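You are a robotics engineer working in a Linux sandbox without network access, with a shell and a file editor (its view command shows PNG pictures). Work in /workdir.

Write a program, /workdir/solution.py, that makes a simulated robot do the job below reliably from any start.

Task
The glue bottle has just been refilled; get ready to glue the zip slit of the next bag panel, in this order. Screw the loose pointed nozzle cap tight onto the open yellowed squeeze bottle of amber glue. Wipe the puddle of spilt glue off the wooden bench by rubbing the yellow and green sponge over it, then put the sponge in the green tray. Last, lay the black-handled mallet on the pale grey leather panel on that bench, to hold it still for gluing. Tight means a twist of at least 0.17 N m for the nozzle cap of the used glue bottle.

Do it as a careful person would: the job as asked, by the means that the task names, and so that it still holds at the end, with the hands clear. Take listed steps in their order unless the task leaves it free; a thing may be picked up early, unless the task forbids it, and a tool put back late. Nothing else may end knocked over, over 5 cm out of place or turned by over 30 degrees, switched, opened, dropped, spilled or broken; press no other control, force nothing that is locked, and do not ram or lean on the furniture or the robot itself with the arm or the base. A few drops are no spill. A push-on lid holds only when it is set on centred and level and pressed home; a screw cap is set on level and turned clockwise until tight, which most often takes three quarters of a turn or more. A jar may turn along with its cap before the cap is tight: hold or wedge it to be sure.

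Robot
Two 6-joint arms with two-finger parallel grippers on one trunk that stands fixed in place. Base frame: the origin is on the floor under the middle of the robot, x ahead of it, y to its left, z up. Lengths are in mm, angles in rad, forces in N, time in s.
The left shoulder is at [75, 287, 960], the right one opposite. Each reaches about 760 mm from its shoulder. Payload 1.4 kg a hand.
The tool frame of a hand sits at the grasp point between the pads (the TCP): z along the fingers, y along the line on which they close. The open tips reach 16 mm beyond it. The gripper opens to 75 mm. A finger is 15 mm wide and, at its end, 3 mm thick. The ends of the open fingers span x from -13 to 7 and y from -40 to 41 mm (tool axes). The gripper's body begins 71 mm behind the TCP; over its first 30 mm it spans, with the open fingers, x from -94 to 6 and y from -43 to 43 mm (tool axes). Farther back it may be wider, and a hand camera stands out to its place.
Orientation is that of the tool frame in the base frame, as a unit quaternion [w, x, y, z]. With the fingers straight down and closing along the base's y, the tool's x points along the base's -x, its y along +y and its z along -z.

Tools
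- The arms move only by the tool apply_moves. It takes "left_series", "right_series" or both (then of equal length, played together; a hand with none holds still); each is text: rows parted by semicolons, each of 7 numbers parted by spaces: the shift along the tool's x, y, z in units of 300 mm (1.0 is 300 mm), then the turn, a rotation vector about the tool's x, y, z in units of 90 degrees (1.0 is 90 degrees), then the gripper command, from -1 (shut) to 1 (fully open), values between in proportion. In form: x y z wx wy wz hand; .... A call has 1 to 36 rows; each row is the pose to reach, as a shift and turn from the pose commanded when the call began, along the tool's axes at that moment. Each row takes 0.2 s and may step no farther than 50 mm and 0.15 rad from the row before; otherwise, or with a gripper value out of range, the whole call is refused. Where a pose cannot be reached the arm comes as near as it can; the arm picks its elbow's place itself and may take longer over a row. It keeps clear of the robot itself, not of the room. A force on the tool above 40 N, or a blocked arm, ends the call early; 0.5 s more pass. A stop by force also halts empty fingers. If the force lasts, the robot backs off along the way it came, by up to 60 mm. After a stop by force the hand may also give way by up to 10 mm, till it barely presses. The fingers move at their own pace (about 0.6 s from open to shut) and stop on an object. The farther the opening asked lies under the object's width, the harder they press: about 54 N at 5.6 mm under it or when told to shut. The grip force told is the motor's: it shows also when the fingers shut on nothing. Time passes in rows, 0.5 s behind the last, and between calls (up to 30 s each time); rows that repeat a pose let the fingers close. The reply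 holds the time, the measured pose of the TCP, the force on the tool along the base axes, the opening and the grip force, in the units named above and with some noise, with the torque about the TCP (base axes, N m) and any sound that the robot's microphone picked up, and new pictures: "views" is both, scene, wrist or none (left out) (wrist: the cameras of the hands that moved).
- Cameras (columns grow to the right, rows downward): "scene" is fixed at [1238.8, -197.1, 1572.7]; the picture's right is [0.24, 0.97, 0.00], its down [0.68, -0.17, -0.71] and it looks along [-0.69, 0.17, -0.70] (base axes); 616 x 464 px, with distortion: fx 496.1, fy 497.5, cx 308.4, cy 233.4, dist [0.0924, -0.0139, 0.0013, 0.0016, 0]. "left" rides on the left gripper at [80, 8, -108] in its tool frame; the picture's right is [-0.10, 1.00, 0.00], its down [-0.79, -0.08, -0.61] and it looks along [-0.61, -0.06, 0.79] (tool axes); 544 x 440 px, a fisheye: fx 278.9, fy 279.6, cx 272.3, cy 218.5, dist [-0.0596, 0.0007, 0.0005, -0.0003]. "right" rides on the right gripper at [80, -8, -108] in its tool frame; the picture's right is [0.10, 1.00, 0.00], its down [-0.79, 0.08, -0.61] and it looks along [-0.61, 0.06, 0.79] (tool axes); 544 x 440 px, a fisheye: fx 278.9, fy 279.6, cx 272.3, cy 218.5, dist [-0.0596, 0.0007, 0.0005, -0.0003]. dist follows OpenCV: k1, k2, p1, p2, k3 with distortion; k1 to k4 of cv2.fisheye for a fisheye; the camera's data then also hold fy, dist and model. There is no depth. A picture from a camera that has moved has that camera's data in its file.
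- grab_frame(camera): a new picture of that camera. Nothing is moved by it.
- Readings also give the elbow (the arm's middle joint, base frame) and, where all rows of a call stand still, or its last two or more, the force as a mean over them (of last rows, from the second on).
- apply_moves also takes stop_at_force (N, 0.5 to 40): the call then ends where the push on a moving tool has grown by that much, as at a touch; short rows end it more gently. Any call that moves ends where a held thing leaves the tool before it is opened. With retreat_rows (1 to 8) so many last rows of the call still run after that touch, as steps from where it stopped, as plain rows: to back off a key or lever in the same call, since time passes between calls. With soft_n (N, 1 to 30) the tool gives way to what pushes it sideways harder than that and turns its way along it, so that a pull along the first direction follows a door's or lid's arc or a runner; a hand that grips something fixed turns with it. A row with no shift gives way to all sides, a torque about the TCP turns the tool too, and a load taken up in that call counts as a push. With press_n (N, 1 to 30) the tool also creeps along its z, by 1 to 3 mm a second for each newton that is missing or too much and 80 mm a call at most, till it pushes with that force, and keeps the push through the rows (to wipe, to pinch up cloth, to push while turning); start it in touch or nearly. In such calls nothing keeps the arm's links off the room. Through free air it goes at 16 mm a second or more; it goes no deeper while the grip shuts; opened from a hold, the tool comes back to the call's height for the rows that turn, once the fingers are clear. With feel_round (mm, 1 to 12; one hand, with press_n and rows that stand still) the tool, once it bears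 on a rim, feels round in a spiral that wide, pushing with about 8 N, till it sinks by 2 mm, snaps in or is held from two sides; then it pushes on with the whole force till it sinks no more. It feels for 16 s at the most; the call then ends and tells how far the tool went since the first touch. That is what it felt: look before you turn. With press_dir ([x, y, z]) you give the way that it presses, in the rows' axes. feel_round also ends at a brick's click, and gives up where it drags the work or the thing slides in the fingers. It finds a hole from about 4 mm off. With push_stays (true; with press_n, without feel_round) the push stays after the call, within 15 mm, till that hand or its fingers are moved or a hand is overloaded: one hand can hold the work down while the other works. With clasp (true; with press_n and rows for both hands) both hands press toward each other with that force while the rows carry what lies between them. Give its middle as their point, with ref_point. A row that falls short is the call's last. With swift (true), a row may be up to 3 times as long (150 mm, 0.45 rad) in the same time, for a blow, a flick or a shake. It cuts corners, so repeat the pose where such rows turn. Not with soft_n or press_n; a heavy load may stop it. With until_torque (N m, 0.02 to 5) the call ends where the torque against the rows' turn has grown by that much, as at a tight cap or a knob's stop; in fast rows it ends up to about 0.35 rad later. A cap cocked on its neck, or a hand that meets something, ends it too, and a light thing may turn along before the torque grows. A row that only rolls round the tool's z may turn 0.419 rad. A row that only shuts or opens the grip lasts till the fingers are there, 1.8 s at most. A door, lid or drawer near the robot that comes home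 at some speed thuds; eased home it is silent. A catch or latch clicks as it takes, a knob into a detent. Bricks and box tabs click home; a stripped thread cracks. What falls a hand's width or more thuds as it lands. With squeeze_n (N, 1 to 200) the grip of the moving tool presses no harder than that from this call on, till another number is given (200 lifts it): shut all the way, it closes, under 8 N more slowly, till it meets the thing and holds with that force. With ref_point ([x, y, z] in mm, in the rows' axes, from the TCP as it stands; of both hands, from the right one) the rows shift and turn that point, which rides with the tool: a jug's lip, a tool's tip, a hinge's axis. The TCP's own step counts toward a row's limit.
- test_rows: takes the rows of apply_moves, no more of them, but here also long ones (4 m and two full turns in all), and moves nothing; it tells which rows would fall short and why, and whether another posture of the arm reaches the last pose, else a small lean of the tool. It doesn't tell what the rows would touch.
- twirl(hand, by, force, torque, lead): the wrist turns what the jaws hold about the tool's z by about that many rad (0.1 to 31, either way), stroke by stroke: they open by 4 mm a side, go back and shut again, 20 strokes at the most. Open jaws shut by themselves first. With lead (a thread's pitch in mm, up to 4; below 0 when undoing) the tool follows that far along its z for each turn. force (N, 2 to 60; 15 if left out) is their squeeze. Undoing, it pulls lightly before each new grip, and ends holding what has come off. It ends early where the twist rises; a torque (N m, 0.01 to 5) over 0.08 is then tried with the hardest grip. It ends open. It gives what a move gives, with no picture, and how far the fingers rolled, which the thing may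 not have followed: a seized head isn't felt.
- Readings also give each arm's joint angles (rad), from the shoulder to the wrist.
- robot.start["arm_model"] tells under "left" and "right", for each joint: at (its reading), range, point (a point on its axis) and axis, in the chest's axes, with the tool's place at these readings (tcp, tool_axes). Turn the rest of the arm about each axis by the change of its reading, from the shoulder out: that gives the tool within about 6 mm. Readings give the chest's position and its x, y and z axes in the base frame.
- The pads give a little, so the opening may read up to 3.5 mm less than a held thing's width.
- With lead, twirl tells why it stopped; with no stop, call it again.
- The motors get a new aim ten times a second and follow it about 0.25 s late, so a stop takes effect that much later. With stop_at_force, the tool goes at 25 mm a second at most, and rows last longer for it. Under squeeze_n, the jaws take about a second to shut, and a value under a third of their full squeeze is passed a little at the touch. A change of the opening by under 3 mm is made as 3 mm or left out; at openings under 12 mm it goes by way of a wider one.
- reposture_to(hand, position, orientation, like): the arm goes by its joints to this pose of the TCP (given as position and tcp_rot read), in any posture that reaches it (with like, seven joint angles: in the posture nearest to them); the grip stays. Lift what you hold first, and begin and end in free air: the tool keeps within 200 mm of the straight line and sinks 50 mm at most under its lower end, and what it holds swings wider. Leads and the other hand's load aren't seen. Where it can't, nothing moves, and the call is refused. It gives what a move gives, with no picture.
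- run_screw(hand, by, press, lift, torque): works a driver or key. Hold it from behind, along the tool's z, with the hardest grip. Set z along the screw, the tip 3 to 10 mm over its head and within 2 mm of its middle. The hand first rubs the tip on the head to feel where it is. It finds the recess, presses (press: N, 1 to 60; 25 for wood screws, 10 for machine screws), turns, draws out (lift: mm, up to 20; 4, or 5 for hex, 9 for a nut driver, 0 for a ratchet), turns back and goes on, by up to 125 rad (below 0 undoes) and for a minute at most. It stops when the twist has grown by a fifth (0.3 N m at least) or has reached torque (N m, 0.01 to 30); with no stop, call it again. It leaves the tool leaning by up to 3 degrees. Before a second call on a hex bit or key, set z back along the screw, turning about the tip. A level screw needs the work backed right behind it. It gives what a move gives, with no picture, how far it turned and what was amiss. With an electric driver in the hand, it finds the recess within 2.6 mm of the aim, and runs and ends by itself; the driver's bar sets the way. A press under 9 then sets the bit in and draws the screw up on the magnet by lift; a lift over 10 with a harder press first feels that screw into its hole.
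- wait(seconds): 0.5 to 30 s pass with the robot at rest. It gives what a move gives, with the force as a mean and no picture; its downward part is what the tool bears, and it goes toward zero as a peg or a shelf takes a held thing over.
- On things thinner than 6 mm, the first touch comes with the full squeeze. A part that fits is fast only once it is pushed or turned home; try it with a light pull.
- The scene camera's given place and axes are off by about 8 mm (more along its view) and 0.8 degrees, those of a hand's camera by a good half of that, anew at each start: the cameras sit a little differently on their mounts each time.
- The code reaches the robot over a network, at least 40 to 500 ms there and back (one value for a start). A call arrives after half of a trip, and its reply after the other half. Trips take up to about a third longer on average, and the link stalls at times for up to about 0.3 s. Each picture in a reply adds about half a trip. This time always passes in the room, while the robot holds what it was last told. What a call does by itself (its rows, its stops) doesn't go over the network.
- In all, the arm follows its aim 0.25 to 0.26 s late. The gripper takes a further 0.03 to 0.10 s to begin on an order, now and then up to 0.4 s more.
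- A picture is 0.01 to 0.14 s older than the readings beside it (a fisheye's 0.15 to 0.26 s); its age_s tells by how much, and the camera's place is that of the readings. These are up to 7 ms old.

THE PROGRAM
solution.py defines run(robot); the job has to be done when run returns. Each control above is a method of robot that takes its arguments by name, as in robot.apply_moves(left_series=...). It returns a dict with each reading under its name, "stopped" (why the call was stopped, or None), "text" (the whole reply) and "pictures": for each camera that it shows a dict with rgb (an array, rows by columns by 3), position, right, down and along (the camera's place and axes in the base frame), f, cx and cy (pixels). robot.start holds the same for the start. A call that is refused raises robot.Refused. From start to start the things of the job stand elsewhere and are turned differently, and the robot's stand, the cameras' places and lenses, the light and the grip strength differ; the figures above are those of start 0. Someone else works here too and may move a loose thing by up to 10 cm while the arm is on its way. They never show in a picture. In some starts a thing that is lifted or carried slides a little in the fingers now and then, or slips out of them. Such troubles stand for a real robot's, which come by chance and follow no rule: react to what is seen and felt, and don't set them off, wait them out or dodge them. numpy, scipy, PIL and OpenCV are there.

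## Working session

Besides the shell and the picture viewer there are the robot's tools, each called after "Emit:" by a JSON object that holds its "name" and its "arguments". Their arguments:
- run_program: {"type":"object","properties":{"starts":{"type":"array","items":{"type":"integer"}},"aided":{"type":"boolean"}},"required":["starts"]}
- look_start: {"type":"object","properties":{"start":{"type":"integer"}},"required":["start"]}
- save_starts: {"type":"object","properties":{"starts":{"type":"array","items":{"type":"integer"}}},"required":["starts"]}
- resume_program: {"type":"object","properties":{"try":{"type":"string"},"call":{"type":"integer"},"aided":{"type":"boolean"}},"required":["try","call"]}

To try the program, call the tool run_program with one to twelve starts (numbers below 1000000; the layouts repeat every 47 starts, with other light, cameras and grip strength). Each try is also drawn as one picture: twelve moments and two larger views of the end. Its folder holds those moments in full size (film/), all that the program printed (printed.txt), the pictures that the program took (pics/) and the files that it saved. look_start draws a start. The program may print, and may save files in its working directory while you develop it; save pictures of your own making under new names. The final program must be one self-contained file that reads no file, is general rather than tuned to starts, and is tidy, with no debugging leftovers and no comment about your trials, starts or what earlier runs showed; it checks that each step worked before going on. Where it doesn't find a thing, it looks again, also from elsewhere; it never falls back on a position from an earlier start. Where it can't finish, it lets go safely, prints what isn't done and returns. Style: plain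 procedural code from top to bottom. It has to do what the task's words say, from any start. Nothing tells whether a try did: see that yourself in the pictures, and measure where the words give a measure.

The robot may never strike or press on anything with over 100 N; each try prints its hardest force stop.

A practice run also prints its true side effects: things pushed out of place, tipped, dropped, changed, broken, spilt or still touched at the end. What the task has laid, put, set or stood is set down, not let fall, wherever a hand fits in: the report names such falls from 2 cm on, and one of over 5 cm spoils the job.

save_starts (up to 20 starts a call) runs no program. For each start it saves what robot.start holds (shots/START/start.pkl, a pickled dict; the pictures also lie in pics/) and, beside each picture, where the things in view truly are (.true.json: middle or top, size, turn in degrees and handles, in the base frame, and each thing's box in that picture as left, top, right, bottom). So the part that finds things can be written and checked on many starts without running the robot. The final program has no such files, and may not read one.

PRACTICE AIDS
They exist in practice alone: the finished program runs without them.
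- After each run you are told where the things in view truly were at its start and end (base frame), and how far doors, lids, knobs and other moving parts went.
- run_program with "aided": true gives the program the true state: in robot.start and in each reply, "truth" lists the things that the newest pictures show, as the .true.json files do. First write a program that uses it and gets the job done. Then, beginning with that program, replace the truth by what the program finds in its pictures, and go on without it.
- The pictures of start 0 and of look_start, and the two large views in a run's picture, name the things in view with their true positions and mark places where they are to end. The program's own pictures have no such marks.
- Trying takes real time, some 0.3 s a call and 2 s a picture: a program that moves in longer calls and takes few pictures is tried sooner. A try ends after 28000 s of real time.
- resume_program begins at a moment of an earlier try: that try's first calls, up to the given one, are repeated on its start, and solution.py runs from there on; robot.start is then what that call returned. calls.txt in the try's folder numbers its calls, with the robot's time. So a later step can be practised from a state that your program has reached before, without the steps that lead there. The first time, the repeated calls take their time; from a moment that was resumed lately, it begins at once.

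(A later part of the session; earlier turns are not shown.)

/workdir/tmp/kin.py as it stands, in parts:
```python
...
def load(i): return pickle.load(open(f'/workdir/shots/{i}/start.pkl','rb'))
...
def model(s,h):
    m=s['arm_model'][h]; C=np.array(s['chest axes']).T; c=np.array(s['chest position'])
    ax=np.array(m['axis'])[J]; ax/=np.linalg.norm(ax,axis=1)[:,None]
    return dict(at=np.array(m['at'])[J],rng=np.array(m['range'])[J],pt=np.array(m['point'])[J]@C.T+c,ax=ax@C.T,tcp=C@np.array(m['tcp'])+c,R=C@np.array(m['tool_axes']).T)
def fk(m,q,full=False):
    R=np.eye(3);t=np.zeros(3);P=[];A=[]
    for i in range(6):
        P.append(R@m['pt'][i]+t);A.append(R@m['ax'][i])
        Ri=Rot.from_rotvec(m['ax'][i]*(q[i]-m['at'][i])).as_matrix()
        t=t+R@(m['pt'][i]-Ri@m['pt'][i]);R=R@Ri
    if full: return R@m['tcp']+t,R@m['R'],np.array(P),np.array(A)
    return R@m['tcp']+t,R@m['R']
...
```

View /workdir/tmp/m.png

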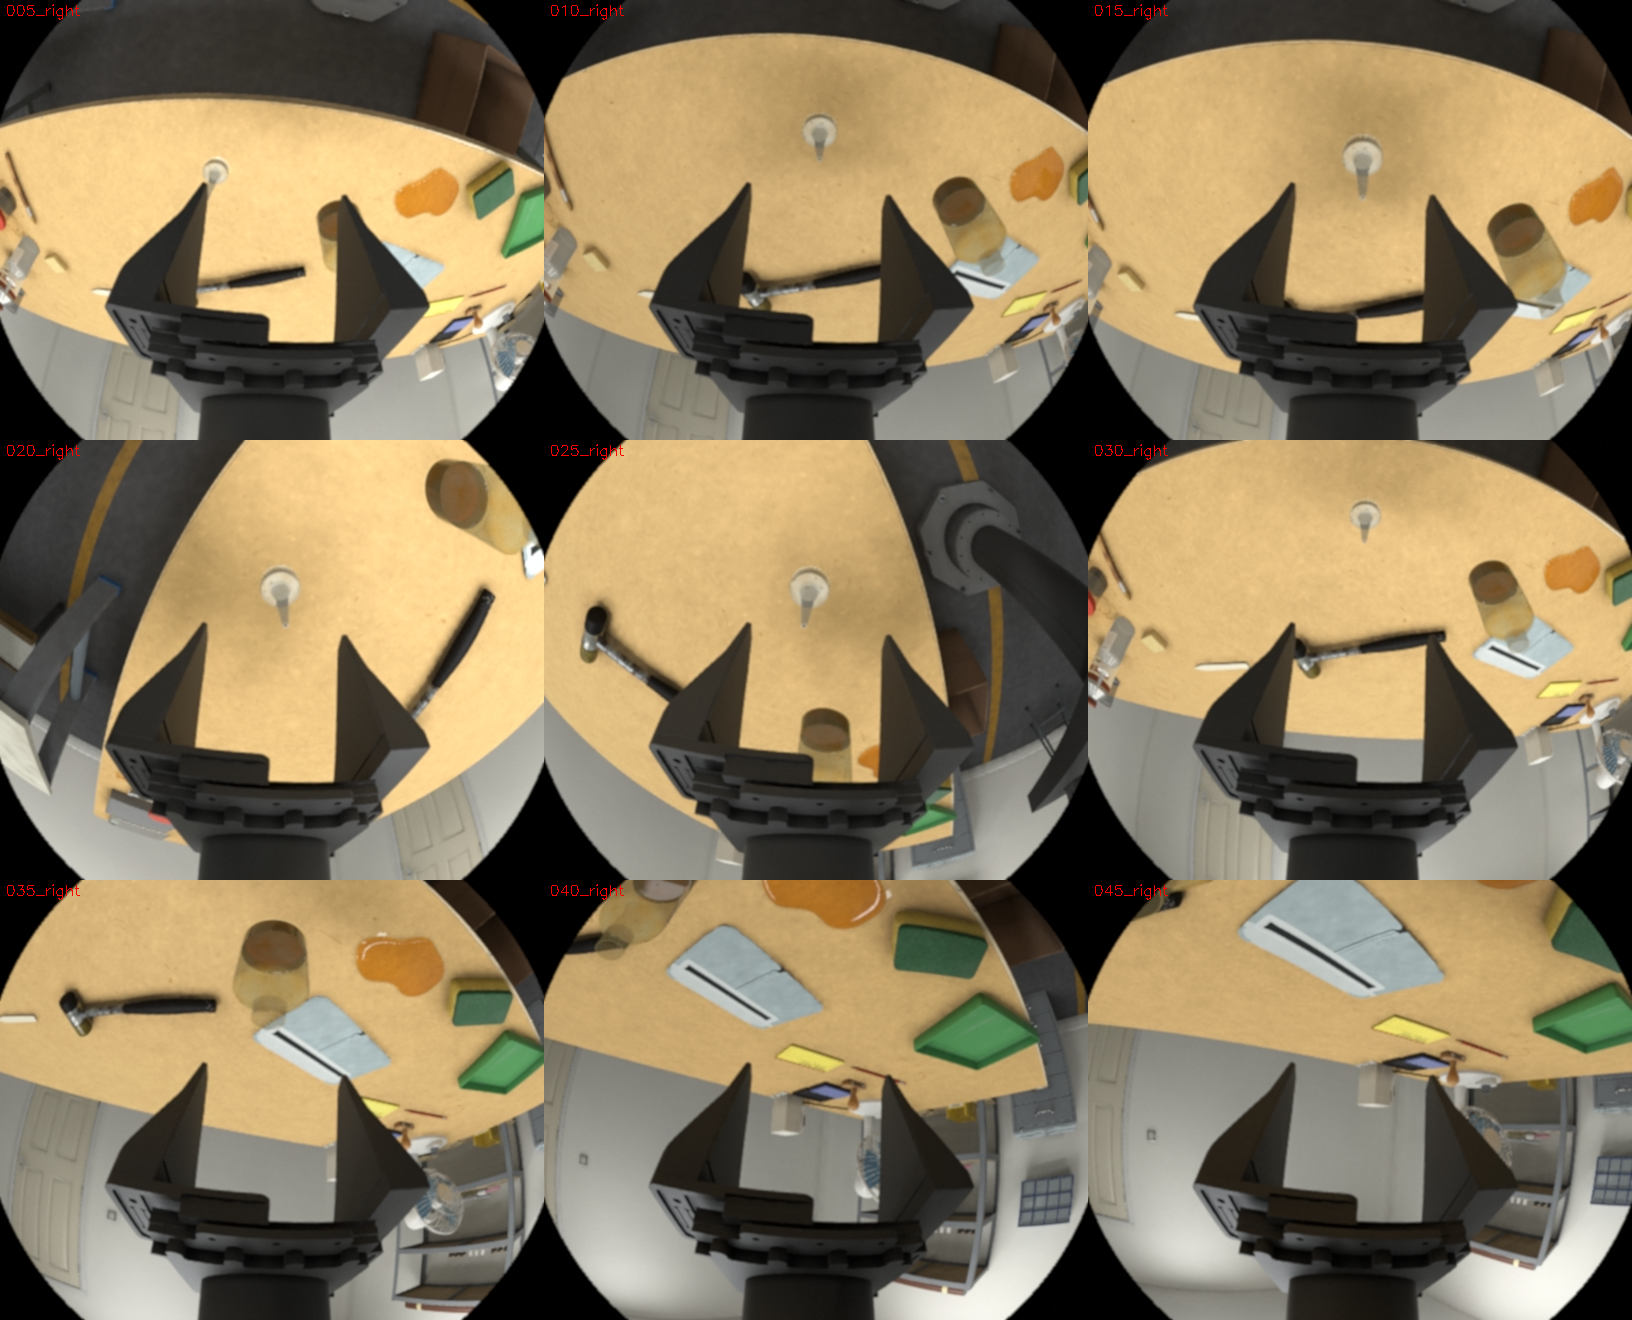

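```bash
cd /workdir; cat > tmp/cam.py <<'E'
import numpy as np,cv2,pickle
from scipy.spatial.transform import Rotation as Rot
np.set_printoptions(precision=2,suppress=True,linewidth=170)
def axes(c):
    R=np.array([c['right'],c['down'],c['along']]).T
    u,_,v=np.linalg.svd(R); return u@v
def projc(c,X):
    d=c['dist']
    if c['model']=='fisheye':
        r=np.hypot(X[...,0],X[...,1])+1e-9; t=np.arctan2(r,X[...,2]); t2=t*t
        k=t*(1+t2*(d[0]+t2*(d[1]+t2*(d[2]+t2*d[3]))))/r
        x,y=X[...,0]*k,X[...,1]*k
    else:
        z=np.maximum(X[...,2],1e-3);a=X[...,0]/z;b=X[...,1]/z;r2=a*a+b*b
        k=1+r2*(d[0]+r2*(d[1]+r2*d[4]))
        x=a*k+2*d[2]*a*b+d[3]*(r2+2*a*a);y=b*k+d[2]*(r2+2*b*b)+2*d[3]*a*b
    return np.stack([c['f']*x+c['cx'],c['fy']*y+c['cy']],-1)
def proj(c,X,p=None,R=None):
    return projc(c,(np.asarray(X,float)-(c['position'] if p is None else p))@(axes(c) if R is None else R))
def ortho(c,x0,x1,y0,y1,res=1.0,z=760,p=None,R=None):
    X,Y=np.meshgrid(np.arange(x0,x1,res),np.arange(y0,y1,res),indexing='ij')
    uv=proj(c,np.stack([X,Y,0*X+z],-1),p,R).astype(np.float32)
    return cv2.remap(c['rgb'],uv[...,0],uv[...,1],cv2.INTER_CUBIC)
E
cat > tmp/t2.py <<'E'
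from cam import *
L=pickle.load(open('/workdir/runs/004_start0/log.pkl','rb'))
P=[(r,h,c) for r in L for h,c in r['pictures'].items()]
print(len(P),[h for r,h,c in P])
ims=[]
for k in [0,4,5,6,8,9]:
    o=ortho(P[k][2],380,820,-560,240,1.0)
    g=o.astype(np.float32).mean(2); hp=(cv2.GaussianBlur(g,(0,0),1.2)-cv2.GaussianBlur(g,(0,0),8))*16+128
    ims.append(np.clip(hp,0,255).astype(np.uint8))
cv2.imwrite('m.png',np.vstack([np.hstack(ims[i:i+2]) for i in (0,2,4)]))
E
cd tmp; python3 t2.py
```

```text
23 ['scene', 'right', 'left', 'right', 'right', 'right', 'right', 'right', 'right', 'right', 'right', 'right', 'right', 'right', 'right', 'left', 'left', 'left', 'left', 'left', 'left', 'left', 'scene']
```

View /workdir/tmp/m.png

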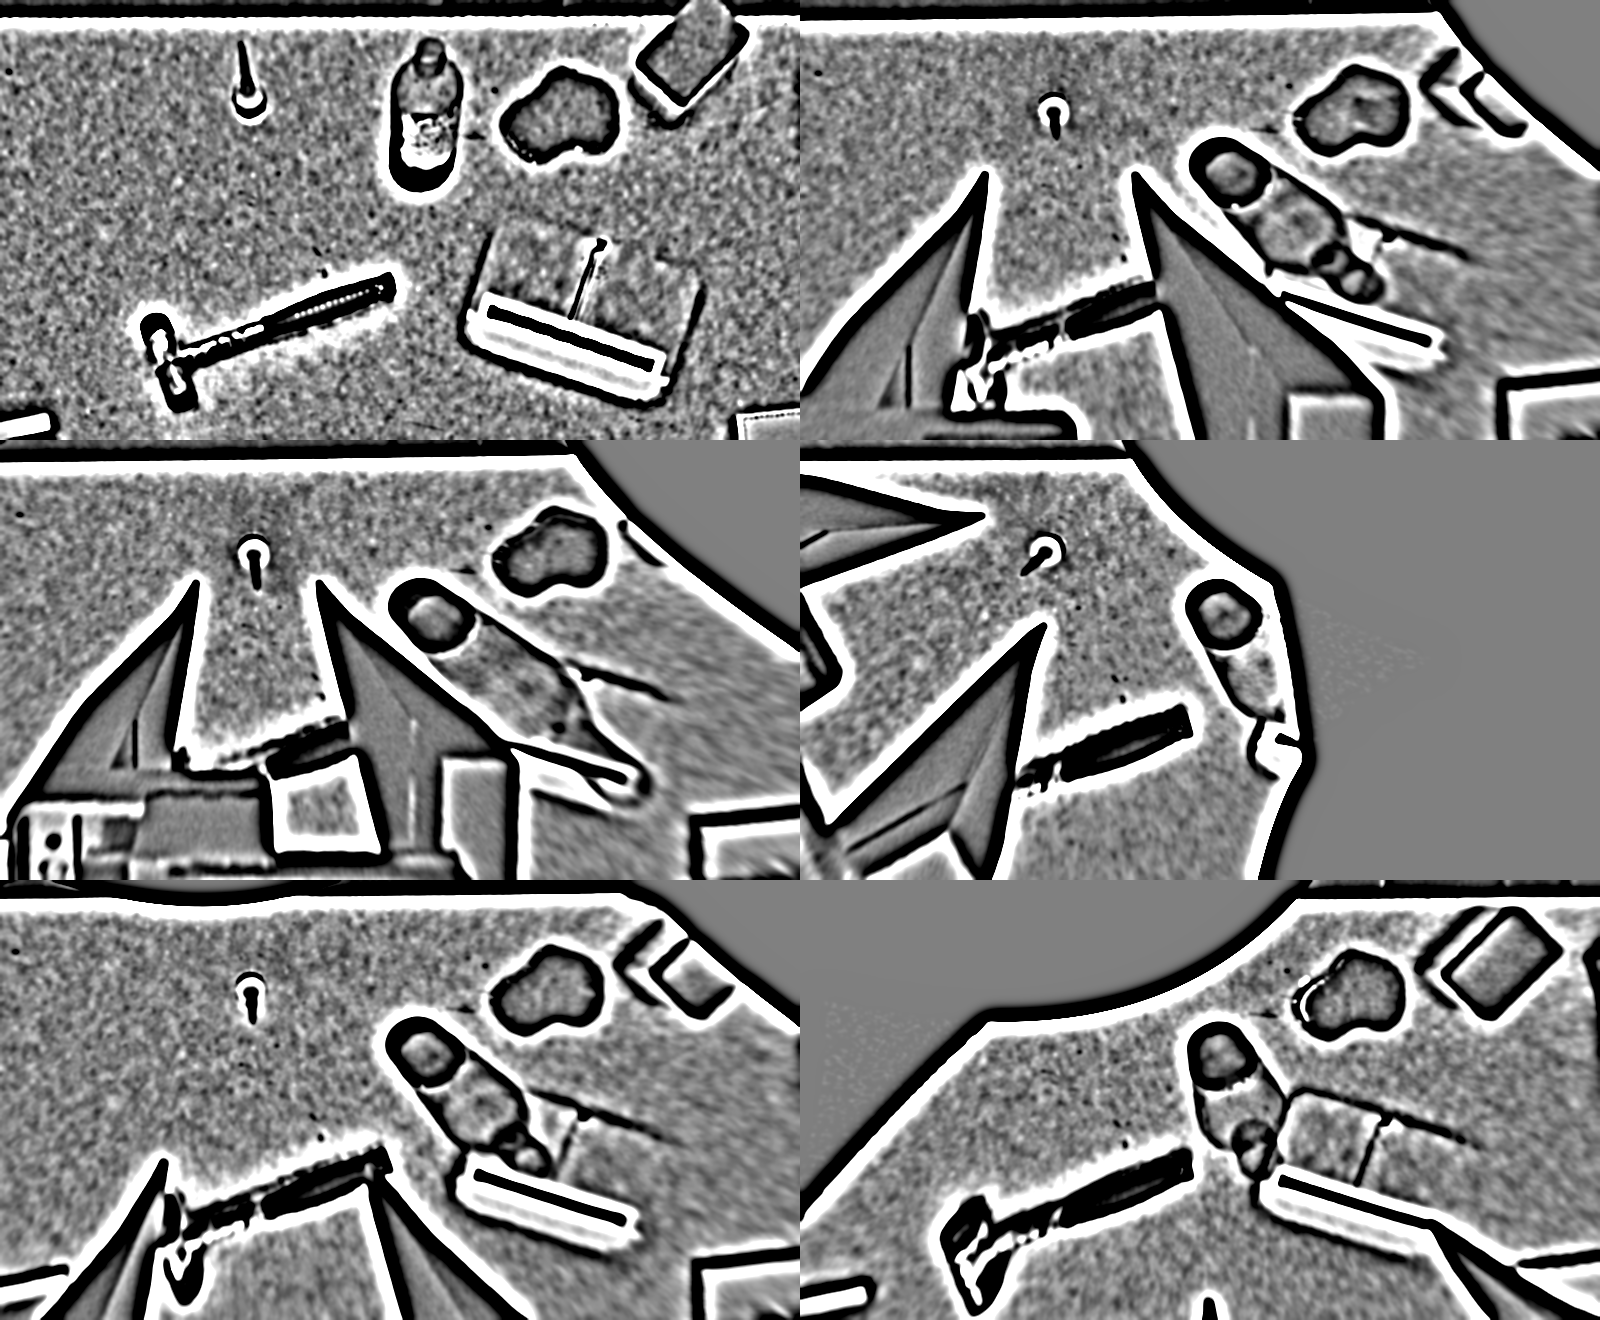

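```bash
cd /workdir; cat >> tmp/cam.py <<'E'
from scipy.optimize import least_squares
def rays(c,uv):
    uv=np.asarray(uv,float); x=(uv[...,0]-c['cx'])/c['f']; y=(uv[...,1]-c['cy'])/c['fy']; d=c['dist']
    if c['model']=='fisheye':
        rd=np.hypot(x,y)+1e-9;t=rd.copy()
        for _ in range(12):
            t2=t*t; t=rd/(1+t2*(d[0]+t2*(d[1]+t2*(d[2]+t2*d[3]))))
        return np.stack([x/rd*np.sin(t),y/rd*np.sin(t),np.cos(t)],-1)
    a,b=x.copy(),y.copy()
    for _ in range(10):
        r2=a*a+b*b;k=1+r2*(d[0]+r2*(d[1]+r2*d[4]))
        a,b=(x-2*d[2]*a*b-d[3]*(r2+2*a*a))/k,(y-d[2]*(r2+2*b*b)-2*d[3]*a*b)/k
    v=np.stack([a,b,np.ones_like(a)],-1); return v/np.linalg.norm(v,axis=-1,keepdims=True)
def hit(c,uv,p,R,z=760):
    v=rays(c,uv)@R.T; return p+v*((z-p[2])/v[...,2])[...,None]
def woodmask(c):
    im=cv2.GaussianBlur(c['rgb'].astype(np.float32),(0,0),0.8)+4
    l=np.log(im); a=l[...,0]-l[...,1]; b=l[...,1]-l[...,2]; v=l[...,1]
    cand=(a>0.05)&(a<0.35)&(b>0.2)&(b<0.75)&(im[...,0]>120)
    a0,b0,v0=np.median(a[cand]),np.median(b[cand]),np.median(v[cand])
    return (np.abs(a-a0)<0.06)&(np.abs(b-b0)<0.09)&(v>v0-0.45)
def grain(c):
    m=cv2.erode(woodmask(c).astype(np.uint8),np.ones((5,5),np.uint8))
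    g=np.log(c['rgb'].astype(np.float32).mean(2)+4)
    return g,m
RES=1.5;X0,X1,Y0,Y1=250,1000,-750,600
GX,GY=np.meshgrid(np.arange(X0,X1,RES),np.arange(Y0,Y1,RES),indexing='ij')
G=np.stack([GX,GY,0*GX+760],-1).astype(np.float32)
def texture(c,p,R):
    if 'g' not in c: c['g'],c['m']=grain(c)
    Xc=(G-p.astype(np.float32))@R.astype(np.float32)
    uv=projc(c,Xc).astype(np.float32)
    dist=np.linalg.norm(Xc,axis=-1); foot=dist/c['f']*dist/(p[2]-760)
    g=cv2.remap(c['g'],uv[...,0],uv[...,1],cv2.INTER_LINEAR)
    m=(cv2.remap(c['m'],uv[...,0],uv[...,1],cv2.INTER_NEAREST)>0)&(foot<5.5)
    m=m.astype(np.float32)
    bl=lambda s:cv2.GaussianBlur(g*m,(0,0),s)/(cv2.GaussianBlur(m,(0,0),s)+1e-6)
    t=(bl(0.9)-bl(4))*m
    sd=1.48*np.median(np.abs(t[m>0])) if m.any() else 1
    return np.clip(t/sd,-3,3),m
def match(A,mA,B,mB,reach,half=16,stride=20):
    out=[];w=half+reach
    for i in range(w,A.shape[0]-w,stride):
        for j in range(w,A.shape[1]-w,stride):
            if mA[i-half:i+half+1,j-half:j+half+1].mean()<0.7 or mB[i-half:i+half+1,j-half:j+half+1].mean()<0.6: continue
            s=cv2.matchTemplate(B[i-w:i+w+1,j-w:j+w+1],A[i-half:i+half+1,j-half:j+half+1],cv2.TM_CCORR_NORMED)
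            a,b=np.unravel_index(s.argmax(),s.shape)
            if min(a,b)<1 or max(a,b)>=2*reach: continue
            da=0.5*(s[a-1,b]-s[a+1,b])/(s[a-1,b]-2*s[a,b]+s[a+1,b]-1e-9);db=0.5*(s[a,b-1]-s[a,b+1])/(s[a,b-1]-2*s[a,b]+s[a,b+1]-1e-9)
            out.append([X0+i*RES,Y0+j*RES,X0+(i+a+da-reach)*RES,Y0+(j+b+db-reach)*RES,s[a,b]])
    return np.array(out).reshape(-1,5)
def P3(xy): return np.c_[xy,np.full(len(xy),760.)]
def locate(c,ref,p,R,verbose=False):
    rng=np.random.default_rng(0)
    for reach in (22,8,4):
        A,mA=texture(c,p,R); M=match(A,mA,*ref,reach)
        M=M[M[:,4]>0.25]
        if len(M)<6: return None
        uv=proj(c,P3(M[:,:2]),p,R); X=P3(M[:,2:4])
        if reach>10:
            H,inl=cv2.findHomography(M[:,:2],M[:,2:4],cv2.RANSAC,3.0); inl=inl.ravel()>0
        else: inl=np.ones(len(M),bool)
        f=lambda x:np.r_[(hit(c,uv[inl],p+x[:3],Rot.from_rotvec(x[3:]/200).as_matrix()@R)-X[inl])[:,:2].ravel(),x*0.02]
        s=least_squares(f,np.zeros(6),loss='cauchy',f_scale=0.7)
        p=p+s.x[:3];R=Rot.from_rotvec(s.x[3:]/200).as_matrix()@R
        e=np.linalg.norm((hit(c,uv,p,R)-X)[:,:2],axis=1)
        if verbose: print('   ',reach,len(M),inl.sum(),(e<1.5).sum(),'ncc %.2f err %.2f'%(np.median(M[:,4]),np.median(e)))
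    return p,R,uv[e<1.5],X[e<1.5]
E
cat > tmp/t3.py <<'E'
from cam import *
import time
L=pickle.load(open('/workdir/runs/004_start0/log.pkl','rb'))
P=[(r,h,c) for r in L for h,c in r['pictures'].items()]
sc=P[0][2]; ref=texture(sc,sc['position'],axes(sc))
for r,h,c in P[1:]:
    t=time.time()
    o=locate(c,ref,c['position'],axes(c),True)
    if o is None: print(h,'none'); continue
    print(h,c['position'],o[0]-c['position'],np.degrees(Rot.from_matrix(o[1]@axes(c).T).as_rotvec()),'%.1f'%(time.time()-t))
E
cd tmp; python3 t3.py
```

```text
    22 126 92 79 ncc 0.60 err 1.03
    8 141 141 130 ncc 0.67 err 0.51
    4 146 146 136 ncc 0.67 err 0.50
right [ 198.9 -189.4 1138.1] [-14.     2.68   7.57] [ 0.67 -2.38 -0.57] 0.3
    22 94 91 85 ncc 0.64 err 0.57
    8 84 84 82 ncc 0.66 err 0.45
    4 84 84 83 ncc 0.67 err 0.45
left [ 181.3   88.5 1097. ] [-10.21  -1.17   1.68] [-0.04 -1.16  0.71] 0.2
    22 166 124 120 ncc 0.67 err 0.65
    8 183 183 176 ncc 0.75 err 0.34
    4 189 189 179 ncc 0.74 err 0.37
right [ 320.7 -257.3 1055.9] [-12.81   1.     5.95] [ 0.22 -2.51 -0.34] 0.3
    22 156 140 134 ncc 0.73 err 0.50
    8 158 158 155 ncc 0.83 err 0.28
    4 172 172 165 ncc 0.81 err 0.31
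right [ 401.1 -317.5 1007. ] [-12.1   -1.58   5.25] [-0.05 -2.5  -0.6 ] 0.3
    22 123 112 105 ncc 0.73 err 0.50
    8 135 135 131 ncc 0.83 err 0.27
    4 131 131 131 ncc 0.83 err 0.29
right [ 400.1 -317.2  964. ] [-11.85  -1.4    4.96] [-0.1  -2.49 -0.63] 0.3
    22 108 87 84 ncc 0.65 err 0.56
    8 125 125 120 ncc 0.78 err 0.27
    4 133 133 125 ncc 0.79 err 0.31
right [ 432.7 -244.1  966.9] [-9.45  4.24  6.67] [-0.37 -2.27 -0.4 ] 0.3
    22 97 77 71 ncc 0.70 err 0.68
    8 108 108 104 ncc 0.83 err 0.32
    4 112 112 110 ncc 0.83 err 0.30
right [ 445.7 -382.4  967.3] [-10.08  -5.79   8.24] [ 0.28 -2.39 -0.68] 0.3
    22 195 160 156 ncc 0.73 err 0.53
    8 207 207 199 ncc 0.82 err 0.27
    4 213 213 206 ncc 0.81 err 0.28
right [ 374.7 -317.2 1032.5] [-12.86  -0.33   5.74] [ 0.19 -2.37 -0.35] 0.3
    22 171 119 111 ncc 0.58 err 0.89
    8 198 198 179 ncc 0.72 err 0.45
    4 203 203 183 ncc 0.72 err 0.45
right [ 412.6 -196.8 1011.5] [-14.51  -0.03   6.15] [ 0.7  -2.21 -0.35] 0.3
    22 128 90 82 ncc 0.60 err 1.09
    8 152 152 140 ncc 0.72 err 0.51
    4 151 151 138 ncc 0.70 err 0.45
right [400.8 -79.1 991.7] [-14.62  -1.81   5.79] [ 1.19 -1.73 -0.52] 0.3
    22 116 90 82 ncc 0.63 err 0.92
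    8 143 143 131 ncc 0.77 err 0.49
    4 141 141 130 ncc 0.77 err 0.44
right [488.6 -93.  938. ] [-14.68  -0.31   4.24] [ 1.   -1.76 -0.28] 0.3
    22 117 85 78 ncc 0.55 err 0.91
    8 124 124 119 ncc 0.73 err 0.28
    4 124 124 119 ncc 0.76 err 0.31
right [ 518.  -287.6  929.1] [-13.95  -1.89   4.86] [ 0.47 -2.18 -0.53] 0.3
    22 133 112 101 ncc 0.68 err 0.61
    8 137 137 133 ncc 0.82 err 0.28
    4 138 138 135 ncc 0.84 err 0.27
right [ 544.2 -214.   951. ] [-13.31   4.31   6.72] [ 0.08 -2.02 -0.42] 0.3
    22 154 119 115 ncc 0.71 err 0.59
    8 152 152 148 ncc 0.81 err 0.33
    4 163 163 155 ncc 0.82 err 0.35
right [ 319.6 -407.7 1108.7] [-12.25  -2.4    6.19] [-0.31 -2.56 -0.37] 0.3
    22 146 141 138 ncc 0.67 err 0.45
    8 141 141 140 ncc 0.70 err 0.36
    4 146 146 144 ncc 0.69 err 0.38
left [ 320.6  107.1 1058.4] [-8.62 -0.33  1.95] [-0.01 -1.09  0.56] 0.3
    22 107 100 95 ncc 0.71 err 0.49
    8 99 99 96 ncc 0.74 err 0.37
    4 107 107 102 ncc 0.72 err 0.35
left [380.  123.9 987.7] [-8.1   0.75  1.68] [-0.04 -0.91  0.49] 0.2
    22 106 100 97 ncc 0.67 err 0.64
    8 103 103 99 ncc 0.75 err 0.42
    4 109 109 104 ncc 0.74 err 0.39
left [413.4  51.3 986.9] [-5.96 -0.58  2.74] [ 0.19 -1.14  0.41] 0.2
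    22 86 83 80 ncc 0.72 err 0.47
    8 89 89 85 ncc 0.74 err 0.32
    4 91 91 88 ncc 0.73 err 0.32
left [ 399.9  337.6 1008. ] [-8.07  5.23  3.05] [-0.33 -0.96  0.62] 0.2
    22 142 140 138 ncc 0.71 err 0.43
    8 137 137 135 ncc 0.73 err 0.39
    4 142 142 140 ncc 0.73 err 0.41
left [388.2  74.3 964.3] [-8.74  3.61 -0.12] [-0.11 -0.6   0.6 ] 0.3
    22 53 49 49 ncc 0.73 err 0.36
    8 48 48 46 ncc 0.74 err 0.29
    4 49 49 46 ncc 0.72 err 0.30
left [385.2  34.8 884.5] [-9.22  4.07 -2.25] [ 0.06 -0.44  0.15] 0.2
    22 32 31 31 ncc 0.70 err 0.44
    8 32 32 32 ncc 0.72 err 0.33
    4 30 30 30 ncc 0.69 err 0.29
left [385.4  34.6 833. ] [-9.    4.31 -2.17] [-0.01 -0.45 -0.03] 0.2
    22 416 416 416 ncc 0.90 err 0.14
    8 427 427 427 ncc 0.90 err 0.14
    4 419 419 419 ncc 0.90 err 0.14
scene [1238.8 -197.1 1572.7] [ 0.04 -0.02 -0.04] [-0.  0. -0.] 0.4
```

```bash
cd /workdir; cat > tmp/t4.py <<'E'
from cam import *
from kin import *
import sys
L=pickle.load(open(sys.argv[1],'rb'))
P=[(r,h,c) for r in L for h,c in r['pictures'].items()]
sc=P[0][2]; sp,sR=sc['position'],axes(sc); ref=texture(sc,sp,sR)
V=[]
for r,h,c in P[1:]:
    if h=='scene': continue
    o=locate(c,ref,c['position'],axes(c))
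    if o is None: continue
    V.append(dict(r=r,h=h,c=c,p=o[0],R=o[1],uv=o[2],suv=proj(sc,o[3],sp,sR)))
def mv(p,R,x): return p+x[:3],Rot.from_rotvec(x[3:]/200).as_matrix()@R
def f(x):
    s=mv(sp,sR,np.r_[x[:3],x[3:6]]); out=[]
    for k,v in enumerate(V):
        pr=mv(v['p'],v['R'],x[6+6*k:12+6*k])
        out.append((hit(v['c'],v['uv'],*pr)-hit(sc,v['suv'],*s))[:,:2].ravel()*(sp[2]-760)/(s[0][2]-760))
        out.append((pr[0]-v['c']['position'])*0.05)
    out.append(x[:6]*0.02)
    return np.concatenate(out)
s=least_squares(f,np.zeros(6+6*len(V)),loss='cauchy',f_scale=0.5)
print('scene',s.x[:3],np.degrees(s.x[3:6]/200),np.median(np.abs(s.fun)))
for k,v in enumerate(V):
    v['p'],v['R']=mv(v['p'],v['R'],s.x[6+6*k:12+6*k])
def toolpose(r,h):
    q=r[h+'_tcp_rot']; return np.array(r[h+'_position']),Rot.from_quat([*q[1:],q[0]]).as_matrix()
for h in ['right','left']:
    W=[v for v in V if v['h']==h]; m=model(L[0],h)
    p0,R0=toolpose(L[0],h); c0=L[0]['pictures'][h]; mp=R0.T@(c0['position']-p0); mR=R0.T@axes(c0)
    print(h,'mount',mp)
    def g(x,sag):
        out=[]
        for v in W:
            q=np.array(v['r'][h+'_joint angles'])[J]
            pa,Ra,Pj,A=fk(m,q,True)
            d=x[:6]/200
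            if sag:
                lev=np.einsum('ij,ij->i',A,np.cross(pa-Pj,[0,0,-1]))/300
                d=d+np.r_[0,x[16:20],0]/200*lev
            pb,Rb=fk(m,q+d)
            pc=pb+Rb@(mp+x[6:9]); Rc=Rb@Rot.from_rotvec(x[9:12]/200).as_matrix()@mR
            pc=pc+x[12:15]; pc[2]=760+(pc[2]-760); pc=np.array([450,-100,760])+(pc-[450,-100,760])*(1+x[15]/500)
            out.append(np.r_[v['p']-pc,200*Rot.from_matrix(v['R']@Rc.T).as_rotvec()])
        return np.r_[np.ravel(out),x*0.05]
    for sag in (0,1):
        t=least_squares(g,np.zeros(20),args=(sag,))
        print(' dq',np.degrees(t.x[:6]/200),'mount',t.x[6:9],np.degrees(t.x[9:12]/200),'shift',t.x[12:16],'sag',np.degrees(t.x[16:]/200))
        e=t.fun[:-20].reshape(-1,6); e[:,3:]=np.degrees(e[:,3:]/200); print(' rms',e.std(0))
    print(e)
E
cd tmp; time python3 t4.py ../runs/004_start0/log.pkl
python3 - <<'E'
import sys; sys.path.insert(0,'/workdir/tmp')
from kin import *
import cv2
ims=[]
for i in range(8):
    c=load(i)['pictures']['right']; print(c['f'],c['cx'],c['cy'],c['dist'])
    ims.append(c['rgb'][150:370,80:460,::-1])
cv2.imwrite('/workdir/tmp/m.png',np.vstack([np.hstack(ims[:4]),np.hstack(ims[4:])]))
E
```

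```text
scene [  3.76   7.37 -11.33] [-0.07  0.15  0.43] 0.17199629666939317
right mount [  80.33   -7.16 -106.52]
 dq [ 0.33 -0.14  0.52 -2.6  -0.03  0.16] mount [  4.61  -0.7  -10.61] [ 0.15 -0.15  0.23] shift [ 0.22 -0.98 -1.26 -1.2 ] sag [0. 0. 0. 0.]
 rms [0.36 0.8  0.55 0.19 0.19 0.13]
 dq [ 0.31 -0.1   0.38 -2.6   0.03  0.15] mount [ 4.8  -0.71 -8.82] [ 0.07 -0.21  0.22] shift [ 0.19 -0.71  0.37 -0.95] sag [-0.04  0.19  0.74 -0.25]
 rms [0.37 0.75 0.47 0.17 0.07 0.13]
[[-0.3   0.12  0.26 -0.33 -0.12 -0.14]
 [-0.06  0.59  0.32 -0.01 -0.02  0.04]
 [-0.09 -0.3  -0.05  0.06  0.03 -0.15]
 [ 0.19 -0.84  0.03  0.04  0.07 -0.14]
 [ 0.06  0.24 -0.55  0.07  0.03  0.07]
 [-0.36 -0.33  0.58 -0.05 -0.03 -0.25]
 [ 0.54  0.56  0.32  0.17 -0.12  0.09]
 [-0.6   0.93  0.25 -0.15 -0.08  0.16]
 [ 0.05 -1.42  0.09 -0.26 -0.04 -0.06]
 [-0.33  0.99  0.32 -0.15 -0.17  0.11]
 [ 0.66 -1.23  0.28  0.19 -0.08 -0.07]
 [-0.24  0.18 -0.96  0.08  0.02  0.21]
 [ 0.49  0.52 -0.87  0.3  -0.08  0.05]]
left mount [  79.64    7.42 -108.33]
 dq [-0.78 -0.31  1.08 -1.18  0.54  0.03] mount [ 2.68 -0.3  -2.88] [ 0.51 -0.39  0.05] shift [ 1.67 -6.68 -1.18  0.17] sag [0. 0. 0. 0.]
 rms [0.57 0.42 0.57 0.31 0.16 0.22]
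 dq [-0.83 -0.18  0.46 -1.21  0.02 -0.02] mount [ 3.21  0.09 -2.05] [ 0.05 -0.18  0.04] shift [ 1.08 -6.51 -1.23 -0.19] sag [-0.13  0.34  0.72  4.19]
 rms [0.52 0.43 0.6  0.23 0.09 0.22]
[[-0.16 -0.23 -0.39  0.27 -0.21  0.28]
 [-0.41 -0.46 -0.33  0.15 -0.05  0.13]
 [-0.38 -0.54 -0.31  0.06  0.06 -0.02]
 [-0.36  0.4   0.63 -0.2  -0.08  0.04]
 [ 1.3   0.12  0.95 -0.41 -0.02  0.24]
 [-0.15  0.8  -0.86  0.22 -0.08  0.23]
 [ 0.07 -0.28  0.64  0.21 -0.23 -0.19]
 [ 0.1   0.17 -0.33  0.23 -0.11 -0.39]]
278.9 272.3 218.5 [-0.0596  0.0007  0.0005 -0.0003]
278.9 272.3 218.5 [-0.0596  0.0007  0.0005 -0.0003]
278.9 272.3 218.5 [-0.0596  0.0007  0.0005 -0.0003]
278.9 272.3 218.5 [-0.0596  0.0007  0.0005 -0.0003]
278.9 272.3 218.5 [-0.0596  0.0007  0.0005 -0.0003]
278.9 272.3 218.5 [-0.0596  0.0007  0.0005 -0.0003]
278.9 272.3 218.5 [-0.0596  0.0007  0.0005 -0.0003]
278.9 272.3 218.5 [-0.0596  0.0007  0.0005 -0.0003]
real	0m18.043s
user	0m20.208s
sys	0m0.404s
```

View /workdir/tmp/m.png

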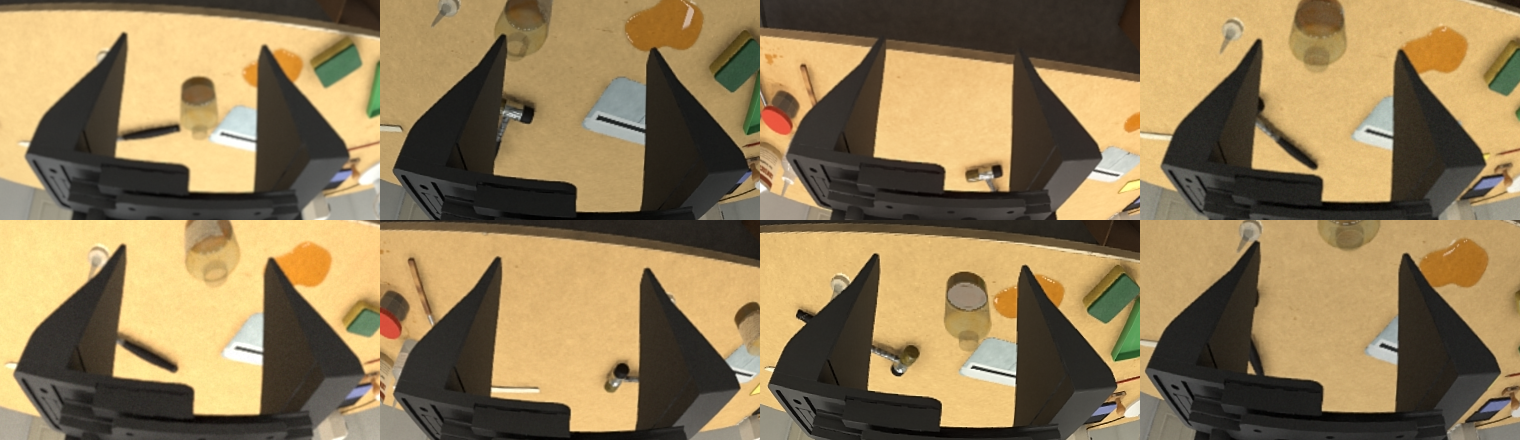

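```bash
cd /workdir; cat > tmp/t5.py <<'E'
from cam import *
from kin import *
E=[]
for i in range(60):
    s=load(i); sc=s['pictures']['scene']; ref=texture(sc,sc['position'],axes(sc)); txt=''
    for h in ['right','left']:
        c=s['pictures'][h]; o=locate(c,ref,c['position'],axes(c))
        if o is None: txt+=' none'; continue
        w=np.degrees(Rot.from_matrix(o[1]@axes(c).T).as_rotvec())
        txt+=' | %3d %s %s'%(len(o[2]),np.round(o[0]-c['position']).astype(int),np.round(w,1)); E.append(np.r_[o[0]-c['position'],w,len(o[2])])
    if i<14 or 'none' in txt or min(E[-1][6],E[-2][6])<50: print(i,sc['f'],txt)
E=np.array(E); print(np.median(E,0),E.std(0),np.percentile(E,[2,98],axis=0),sep='\n')
E
cd tmp; python3 t5.py
```

```text
0 496.1  | 136 [-14   3   8] [ 0.7 -2.4 -0.6] |  83 [-10  -1   2] [-0.  -1.2  0.7]
1 357.6  | 248 [3 1 1] [-0.8  0.5 -0.9] |   5 [ 0 13 10] [-0.5 -1.6 -1.7]
2 531.0  | 100 [-10  10  16] [-0.8  0.1  1.5] | 104 [ 8 22  3] [ 1.   0.9 -1.7]
3 387.1  | 159 [-12   7  12] [ 0.1 -1.3  1.2] |  72 [ 1 17 13] [ 2.4  1.2 -1.7]
4 474.4  |  89 [22 -7 -4] [ 1.8 -1.7 -0.2] |  43 [22 -8 -2] [3.6 1.1 1.1]
5 407.4  |  95 [ -7 -22  -5] [ 0.9 -2.8  1.6] | 106 [11  3  0] [ 3.1  2.4 -2.7]
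6 611.2  | 108 [ 20  34 -18] [-1.  -2.6 -1. ] |   5 [-31  48  27] [-5.3  0.2 -4.9]
7 611.2  | 192 [ 3  4 -2] [-1.5 -1.5  4.1] | 109 [ -9  -3 -10] [ 1.7 -1.5  2.2]
8 505.6  | 134 [-40 -15  10] [-1.4 -2.8  4.8] |   3 [-21 -37  18] [ 5.4 -2.1  2. ]
9 379.7  | 140 [-25 -15  -6] [ 0.8 -2.2  3.7] |  56 [-34 -19  -9] [-1.8 -2.8  1. ]
10 506.4  none |   4 [-13 -67   8] [ 2.6 -0.6  5.6]
11 519.8  | 116 [-13  -5 -13] [-2.1 -4.5  5.4] | 134 [-6  3  5] [2.9 2.  1.7]
12 532.6  | 127 [  3 -10   6] [ 1.5  1.8 -4.4] |  78 [-12  -9   6] [-1.7  0.4 -0.4]
13 409.9  | 148 [-18  -6  -6] [ 0.3 -2.6  1.6] |  80 [-5 -5  2] [2.  1.3 2.7]
14 477.8  |   3 [14 27 13] [-2.   3.   0.7] | 122 [  7 -12   8] [ 1.  -1.1  1.1]
15 422.0  |  82 [ 0 19  3] [ 1.5  0.2 -3.7] |   5 [ 35  40 -39] [-2.9 -1.6 -5.4]
20 611.2  |   2 [14 73  1] [-4.8  1.8 -5.5] |   2 [  -4 -100  -52] [ 6.8 -4.6  8.5]
22 354.9  |   7 [ 7 11 12] [-1.5  2.3 -1.6] |  16 [20 32 11] [-0.6  2.7 -0.4]
23 430.8  |  20 [-1  3  9] [-2.4 -0.9  0.1] |  68 [-2  2 -1] [-2.  -0.9  1.6]
32 366.4  | 101 [ 7  2 -7] [ 0.1 -2.6 -0.8] |   9 [-10  31 -17] [-2.2  0.3  2.1]
34 517.8  |   7 [-20 -19 -36] [ 1.3 -3.8 -0.5] |  95 [-14 -19   5] [-1.3  0.8  0.1]
35 611.2  |   7 [-1 28 13] [-0.7  1.  -3.5] |  98 [-32   2   9] [ 2.2 -1.2  1.2]
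37 495.8  | 115 [-5 17  0] [-0.8 -0.9  2. ] |   4 [-23  14 -42] [-1.2 -5.6 -0.9]
38 473.8  none |   5 [-4 30  1] [-1.3 -1.4 -0.6]
40 611.2  |   6 [-13  -8 -67] [-2.  -4.5  1.9] |  85 [-31  -3  -9] [-1.4 -2.5  0.6]
42 518.4  | 233 [ 7  0 -2] [ 0.1 -0.4  4.6] |  18 [46 -6 10] [-0.4  2.3 -0.3]
43 411.2  |   3 [-23   3 -18] [ 0.1 -3.7  1.1] |  65 [43 -1 -5] [ 1.4  3.  -0.7]
46 437.1  |  25 [ 6  8 14] [-0.  -0.8  1.7] |  55 [4 0 7] [1.7 2.1 0.1]
51 446.6  |  52 [-14 -26  12] [ 1.7 -1.7 -2.8] |  46 [ -1 -18   6] [ 3.4  0.2 -1.4]
53 456.5  |  15 [ -1 -38  12] [-0.4 -0.6  0.1] |  14 [ 23 -12  14] [-0.5  1.1 -0.2]
56 465.1  |  42 [-19 -29  -8] [ 0.2 -2.8  4.5] |  65 [-33 -13   2] [-1.3 -2.8  0.5]
58 349.5  |   4 [30 13  8] [-0.4  3.9 -1.5] |   3 [-35 -86  44] [8.  0.4 3.6]
59 374.4  | 122 [-19  -1   6] [ 0.9  0.9 -5.5] |  32 [-19  -4   1] [-2.   0.3 -1.3]
[-1.86 -1.19  2.45  0.18 -0.56  0.12 95.  ]
[17.03 21.76 13.78  2.    1.93  2.65 58.81]
[[-34.68 -57.27 -41.09  -3.64  -4.51  -5.43   3.  ]
 [ 33.37  41.28  18.08   5.11   3.26   5.23 229.6 ]]
```

```bash
cd /workdir; cat > tmp/t6.py <<'E'
from cam import *
from kin import *
def toolpose(r,h):
    q=r[h+'_tcp_rot']; return np.array(r[h+'_position']),Rot.from_quat([*q[1:],q[0]]).as_matrix()
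for h in ['right','left']:
    MP=[];MR=[]
    for i in range(60):
        s=load(i);p,R=toolpose(s,h);c=s['pictures'][h];MP.append(R.T@(c['position']-p));MR.append(R.T@axes(c))
    np.set_printoptions(precision=4)
    print(h,np.mean(MP,0),np.std(MP,0),np.mean(MR,0).T,np.std(MR,0).max())
    mp,mR=np.mean(MP,0),np.mean(MR,0)
    print(projc(c,(np.array([[7,-39,16],[7,39,16],[0,0,0],[-13,39,16],[0,39,16],[-3,39,16]])-mp)@mR))
ims=[]
for i in [0,1,3,4,6,7]:
    im=load(i)['pictures']['right']['rgb'][:,:,::-1]
    ims.append(np.vstack([cv2.resize(im[170:230,175:225],None,fx=6,fy=6,interpolation=cv2.INTER_CUBIC),cv2.resize(im[180:240,325:375],None,fx=6,fy=6,interpolation=cv2.INTER_CUBIC)]))
cv2.imwrite('m.png',np.hstack(ims))
E
cd tmp; python3 t6.py
```

```text
right [  79.6577   -7.8111 -106.3747] [0.5626 0.573  0.537 ] [[ 0.0977  0.9952  0.    ]
 [-0.787   0.0772 -0.6122]
 [-0.6092  0.0598  0.7907]] 0.0012709724724270293
[[198.587  179.4659]
 [346.4548 191.9213]
 [272.2878 214.6601]
 [337.932  221.3393]
 [343.4096 202.6829]
 [342.1234 207.1416]]
left [  79.8206    7.834  -108.0311] [0.3882 0.374  0.2593] [[-0.097   0.9953  0.    ]
 [-0.7869 -0.0767 -0.6123]
 [-0.6094 -0.0594  0.7906]] 0.0012083332460108343
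[[198.7597 190.4436]
 [345.1884 178.1553]
 [272.2025 212.8178]
 [343.4613 209.0681]
 [344.6352 189.4662]
 [344.3793 194.1517]]
```

View /workdir/tmp/m.png

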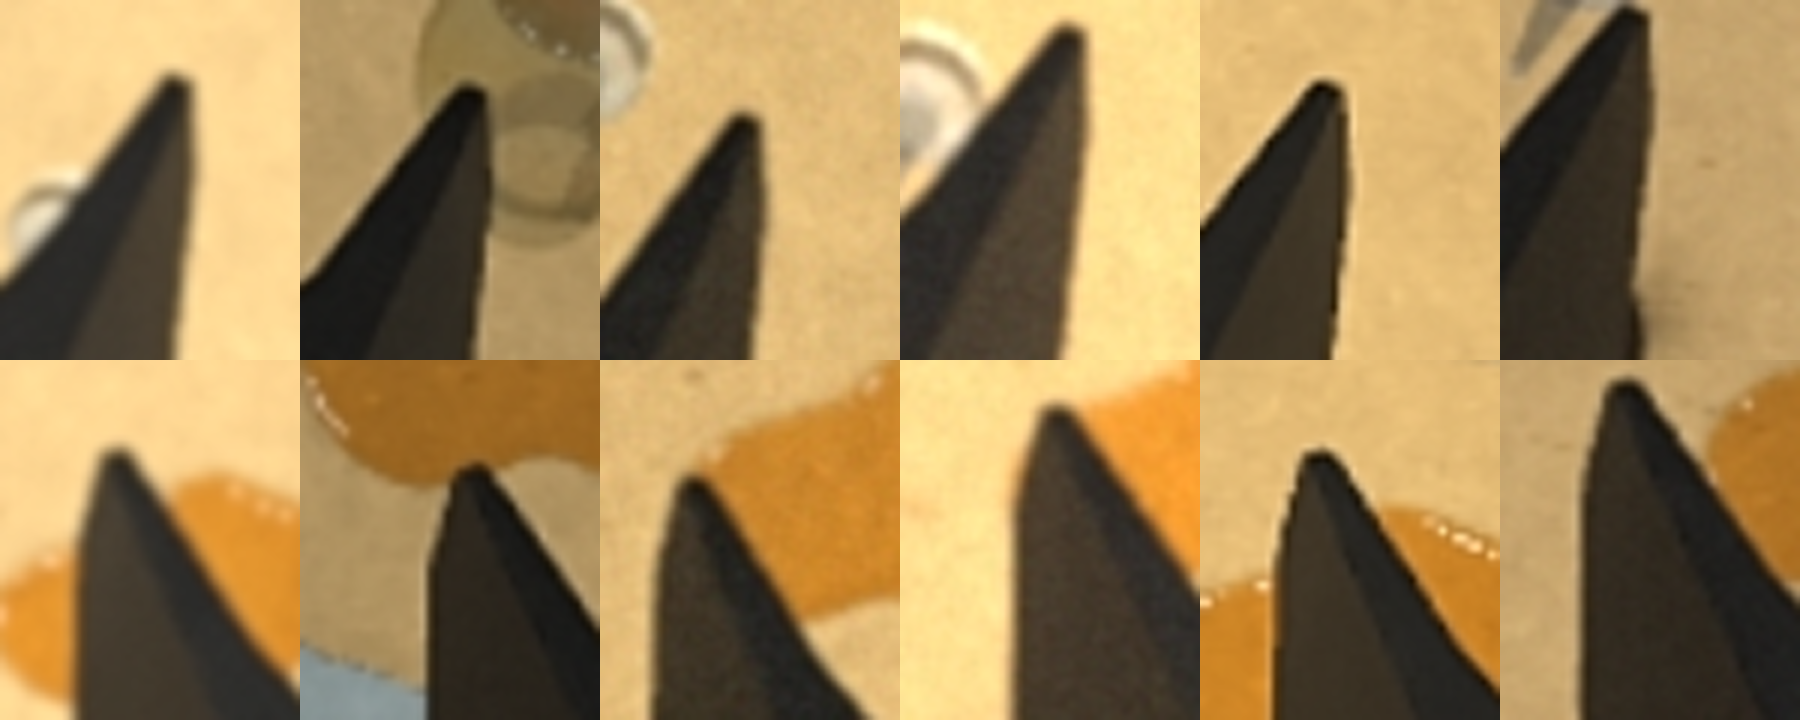

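```bash
cd /workdir; cat > tmp/t7.py <<'E'
from cam import *
from kin import *
def toolpose(r,h):
    q=r[h+'_tcp_rot']; return np.array(r[h+'_position']),Rot.from_quat([*q[1:],q[0]]).as_matrix()
L=pickle.load(open('/workdir/runs/004_start0/log.pkl','rb'))
for h in ['right','left']:
    M=[toolpose(r,h)[1].T@(c['position']-toolpose(r,h)[0]) for r in L[1:] for hh,c in r['pictures'].items() if hh==h]
    print(h,np.mean(M,0),np.std(M,0))
def tip(red,guess):
    u,v=int(guess[0]),int(guess[1]); x0,y0=u-28,v-24
    w=cv2.resize(red[y0:v+40,x0:u+29].astype(np.float32),None,fx=4,fy=4,interpolation=cv2.INTER_CUBIC)
    lo,hi=np.percentile(w,8),np.percentile(w,75)
    n,lab,st,_=cv2.connectedComponentsWithStats((w<(lo+hi)/2).astype(np.uint8))
    m=lab==1+st[1:,4].argmax()
    ys,xs=np.nonzero(m); top=ys.min()
    if top<8: return None
    k=ys<top+12
    wid=m[top+40].sum()/4
    if not 8<wid<16: return None
    return np.array([x0+(xs[k].mean()+0.5)/4-0.5,y0+top/4-0.5])
for h,sg in [('right',-1),('left',1)]:
    mp=np.array([80,8*sg,-108.]); s=load(0); mR=toolpose(s,h)[1].T@axes(s['pictures'][h])
    c=s['pictures'][h]; g=projc(c,(np.array([[6,-39,16],[6,39,16]])-mp)@mR)
    T=[]
    for i in range(60):
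        t=[tip(load(i)['pictures'][h]['rgb'][...,0],a) for a in g]
        if t[0] is not None and t[1] is not None: T.append(t)
    T=np.array(T); print(h,len(T),T.mean(0).ravel(),T.std(0).ravel(),g.ravel())
    v=rays(c,T.mean(0))@mR.T; print(' at z=16',mp+v*((16-mp[2])/v[:,2])[:,None])
    gap=np.linalg.norm(T[:,0]-T[:,1],axis=1); print(' gap',gap.mean(),gap.std(),gap.min(),gap.max(),'ang',np.degrees(np.arctan2(*(T[:,1]-T[:,0]).T[::-1])).std())
    reds=np.array([c['rgb'][...,0] for r in L for hh,c in r['pictures'].items() if hh==h][1:6])
    t=np.array([tip(np.median(reds,0),a) for a in g]); print(' start0',t.ravel())
    f=lambda x:(projc(c,(np.array([[5.5,-39.2,16],[5.5,39.2,16]])-mp-x)@mR)-t).ravel()
    o=least_squares(f,np.zeros(3)); print(' mount',o.x,o.fun)
E
cd tmp; python3 t7.py
```

```text
right [  80.54   -7.33 -106.75] [0.39 0.41 0.25]
left [  79.98    7.5  -107.96] [0.38 0.25 0.12]
right 48 [197.55 178.92 345.47 191.34] [4.28 5.9  4.56 5.37] [199.66 179.91 345.5  192.19]
 at z=16 [[  6.53 -40.14  16.  ]
 [  6.53  38.85  16.  ]]
 gap 148.44358863270045 5.5003914700409435 140.06141178674991 168.00144487684355 ang 0.3442543342548007
 start0 [203.49 182.   344.23 194.5 ]
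 mount [ 3.65 -1.16 -4.63] [-0.02  0.31  0.03 -0.32]
left 25 [198.96 191.57 346.82 178.2 ] [5.27 5.73 8.94 6.34] [199.08 192.72 344.91 180.49]
 at z=16 [[  6.73 -38.89  16.  ]
 [  7.33  39.99  16.  ]]
 gap 148.50328312063536 8.777170713184129 119.12128058531916 170.53444697734338 ang 1.5509897534454025
 start0 [203.01 193.25 348.54 181.5 ]
 mount [ 0.65 -2.04 -0.78] [ 0.01  0.13 -0.01 -0.12]
```

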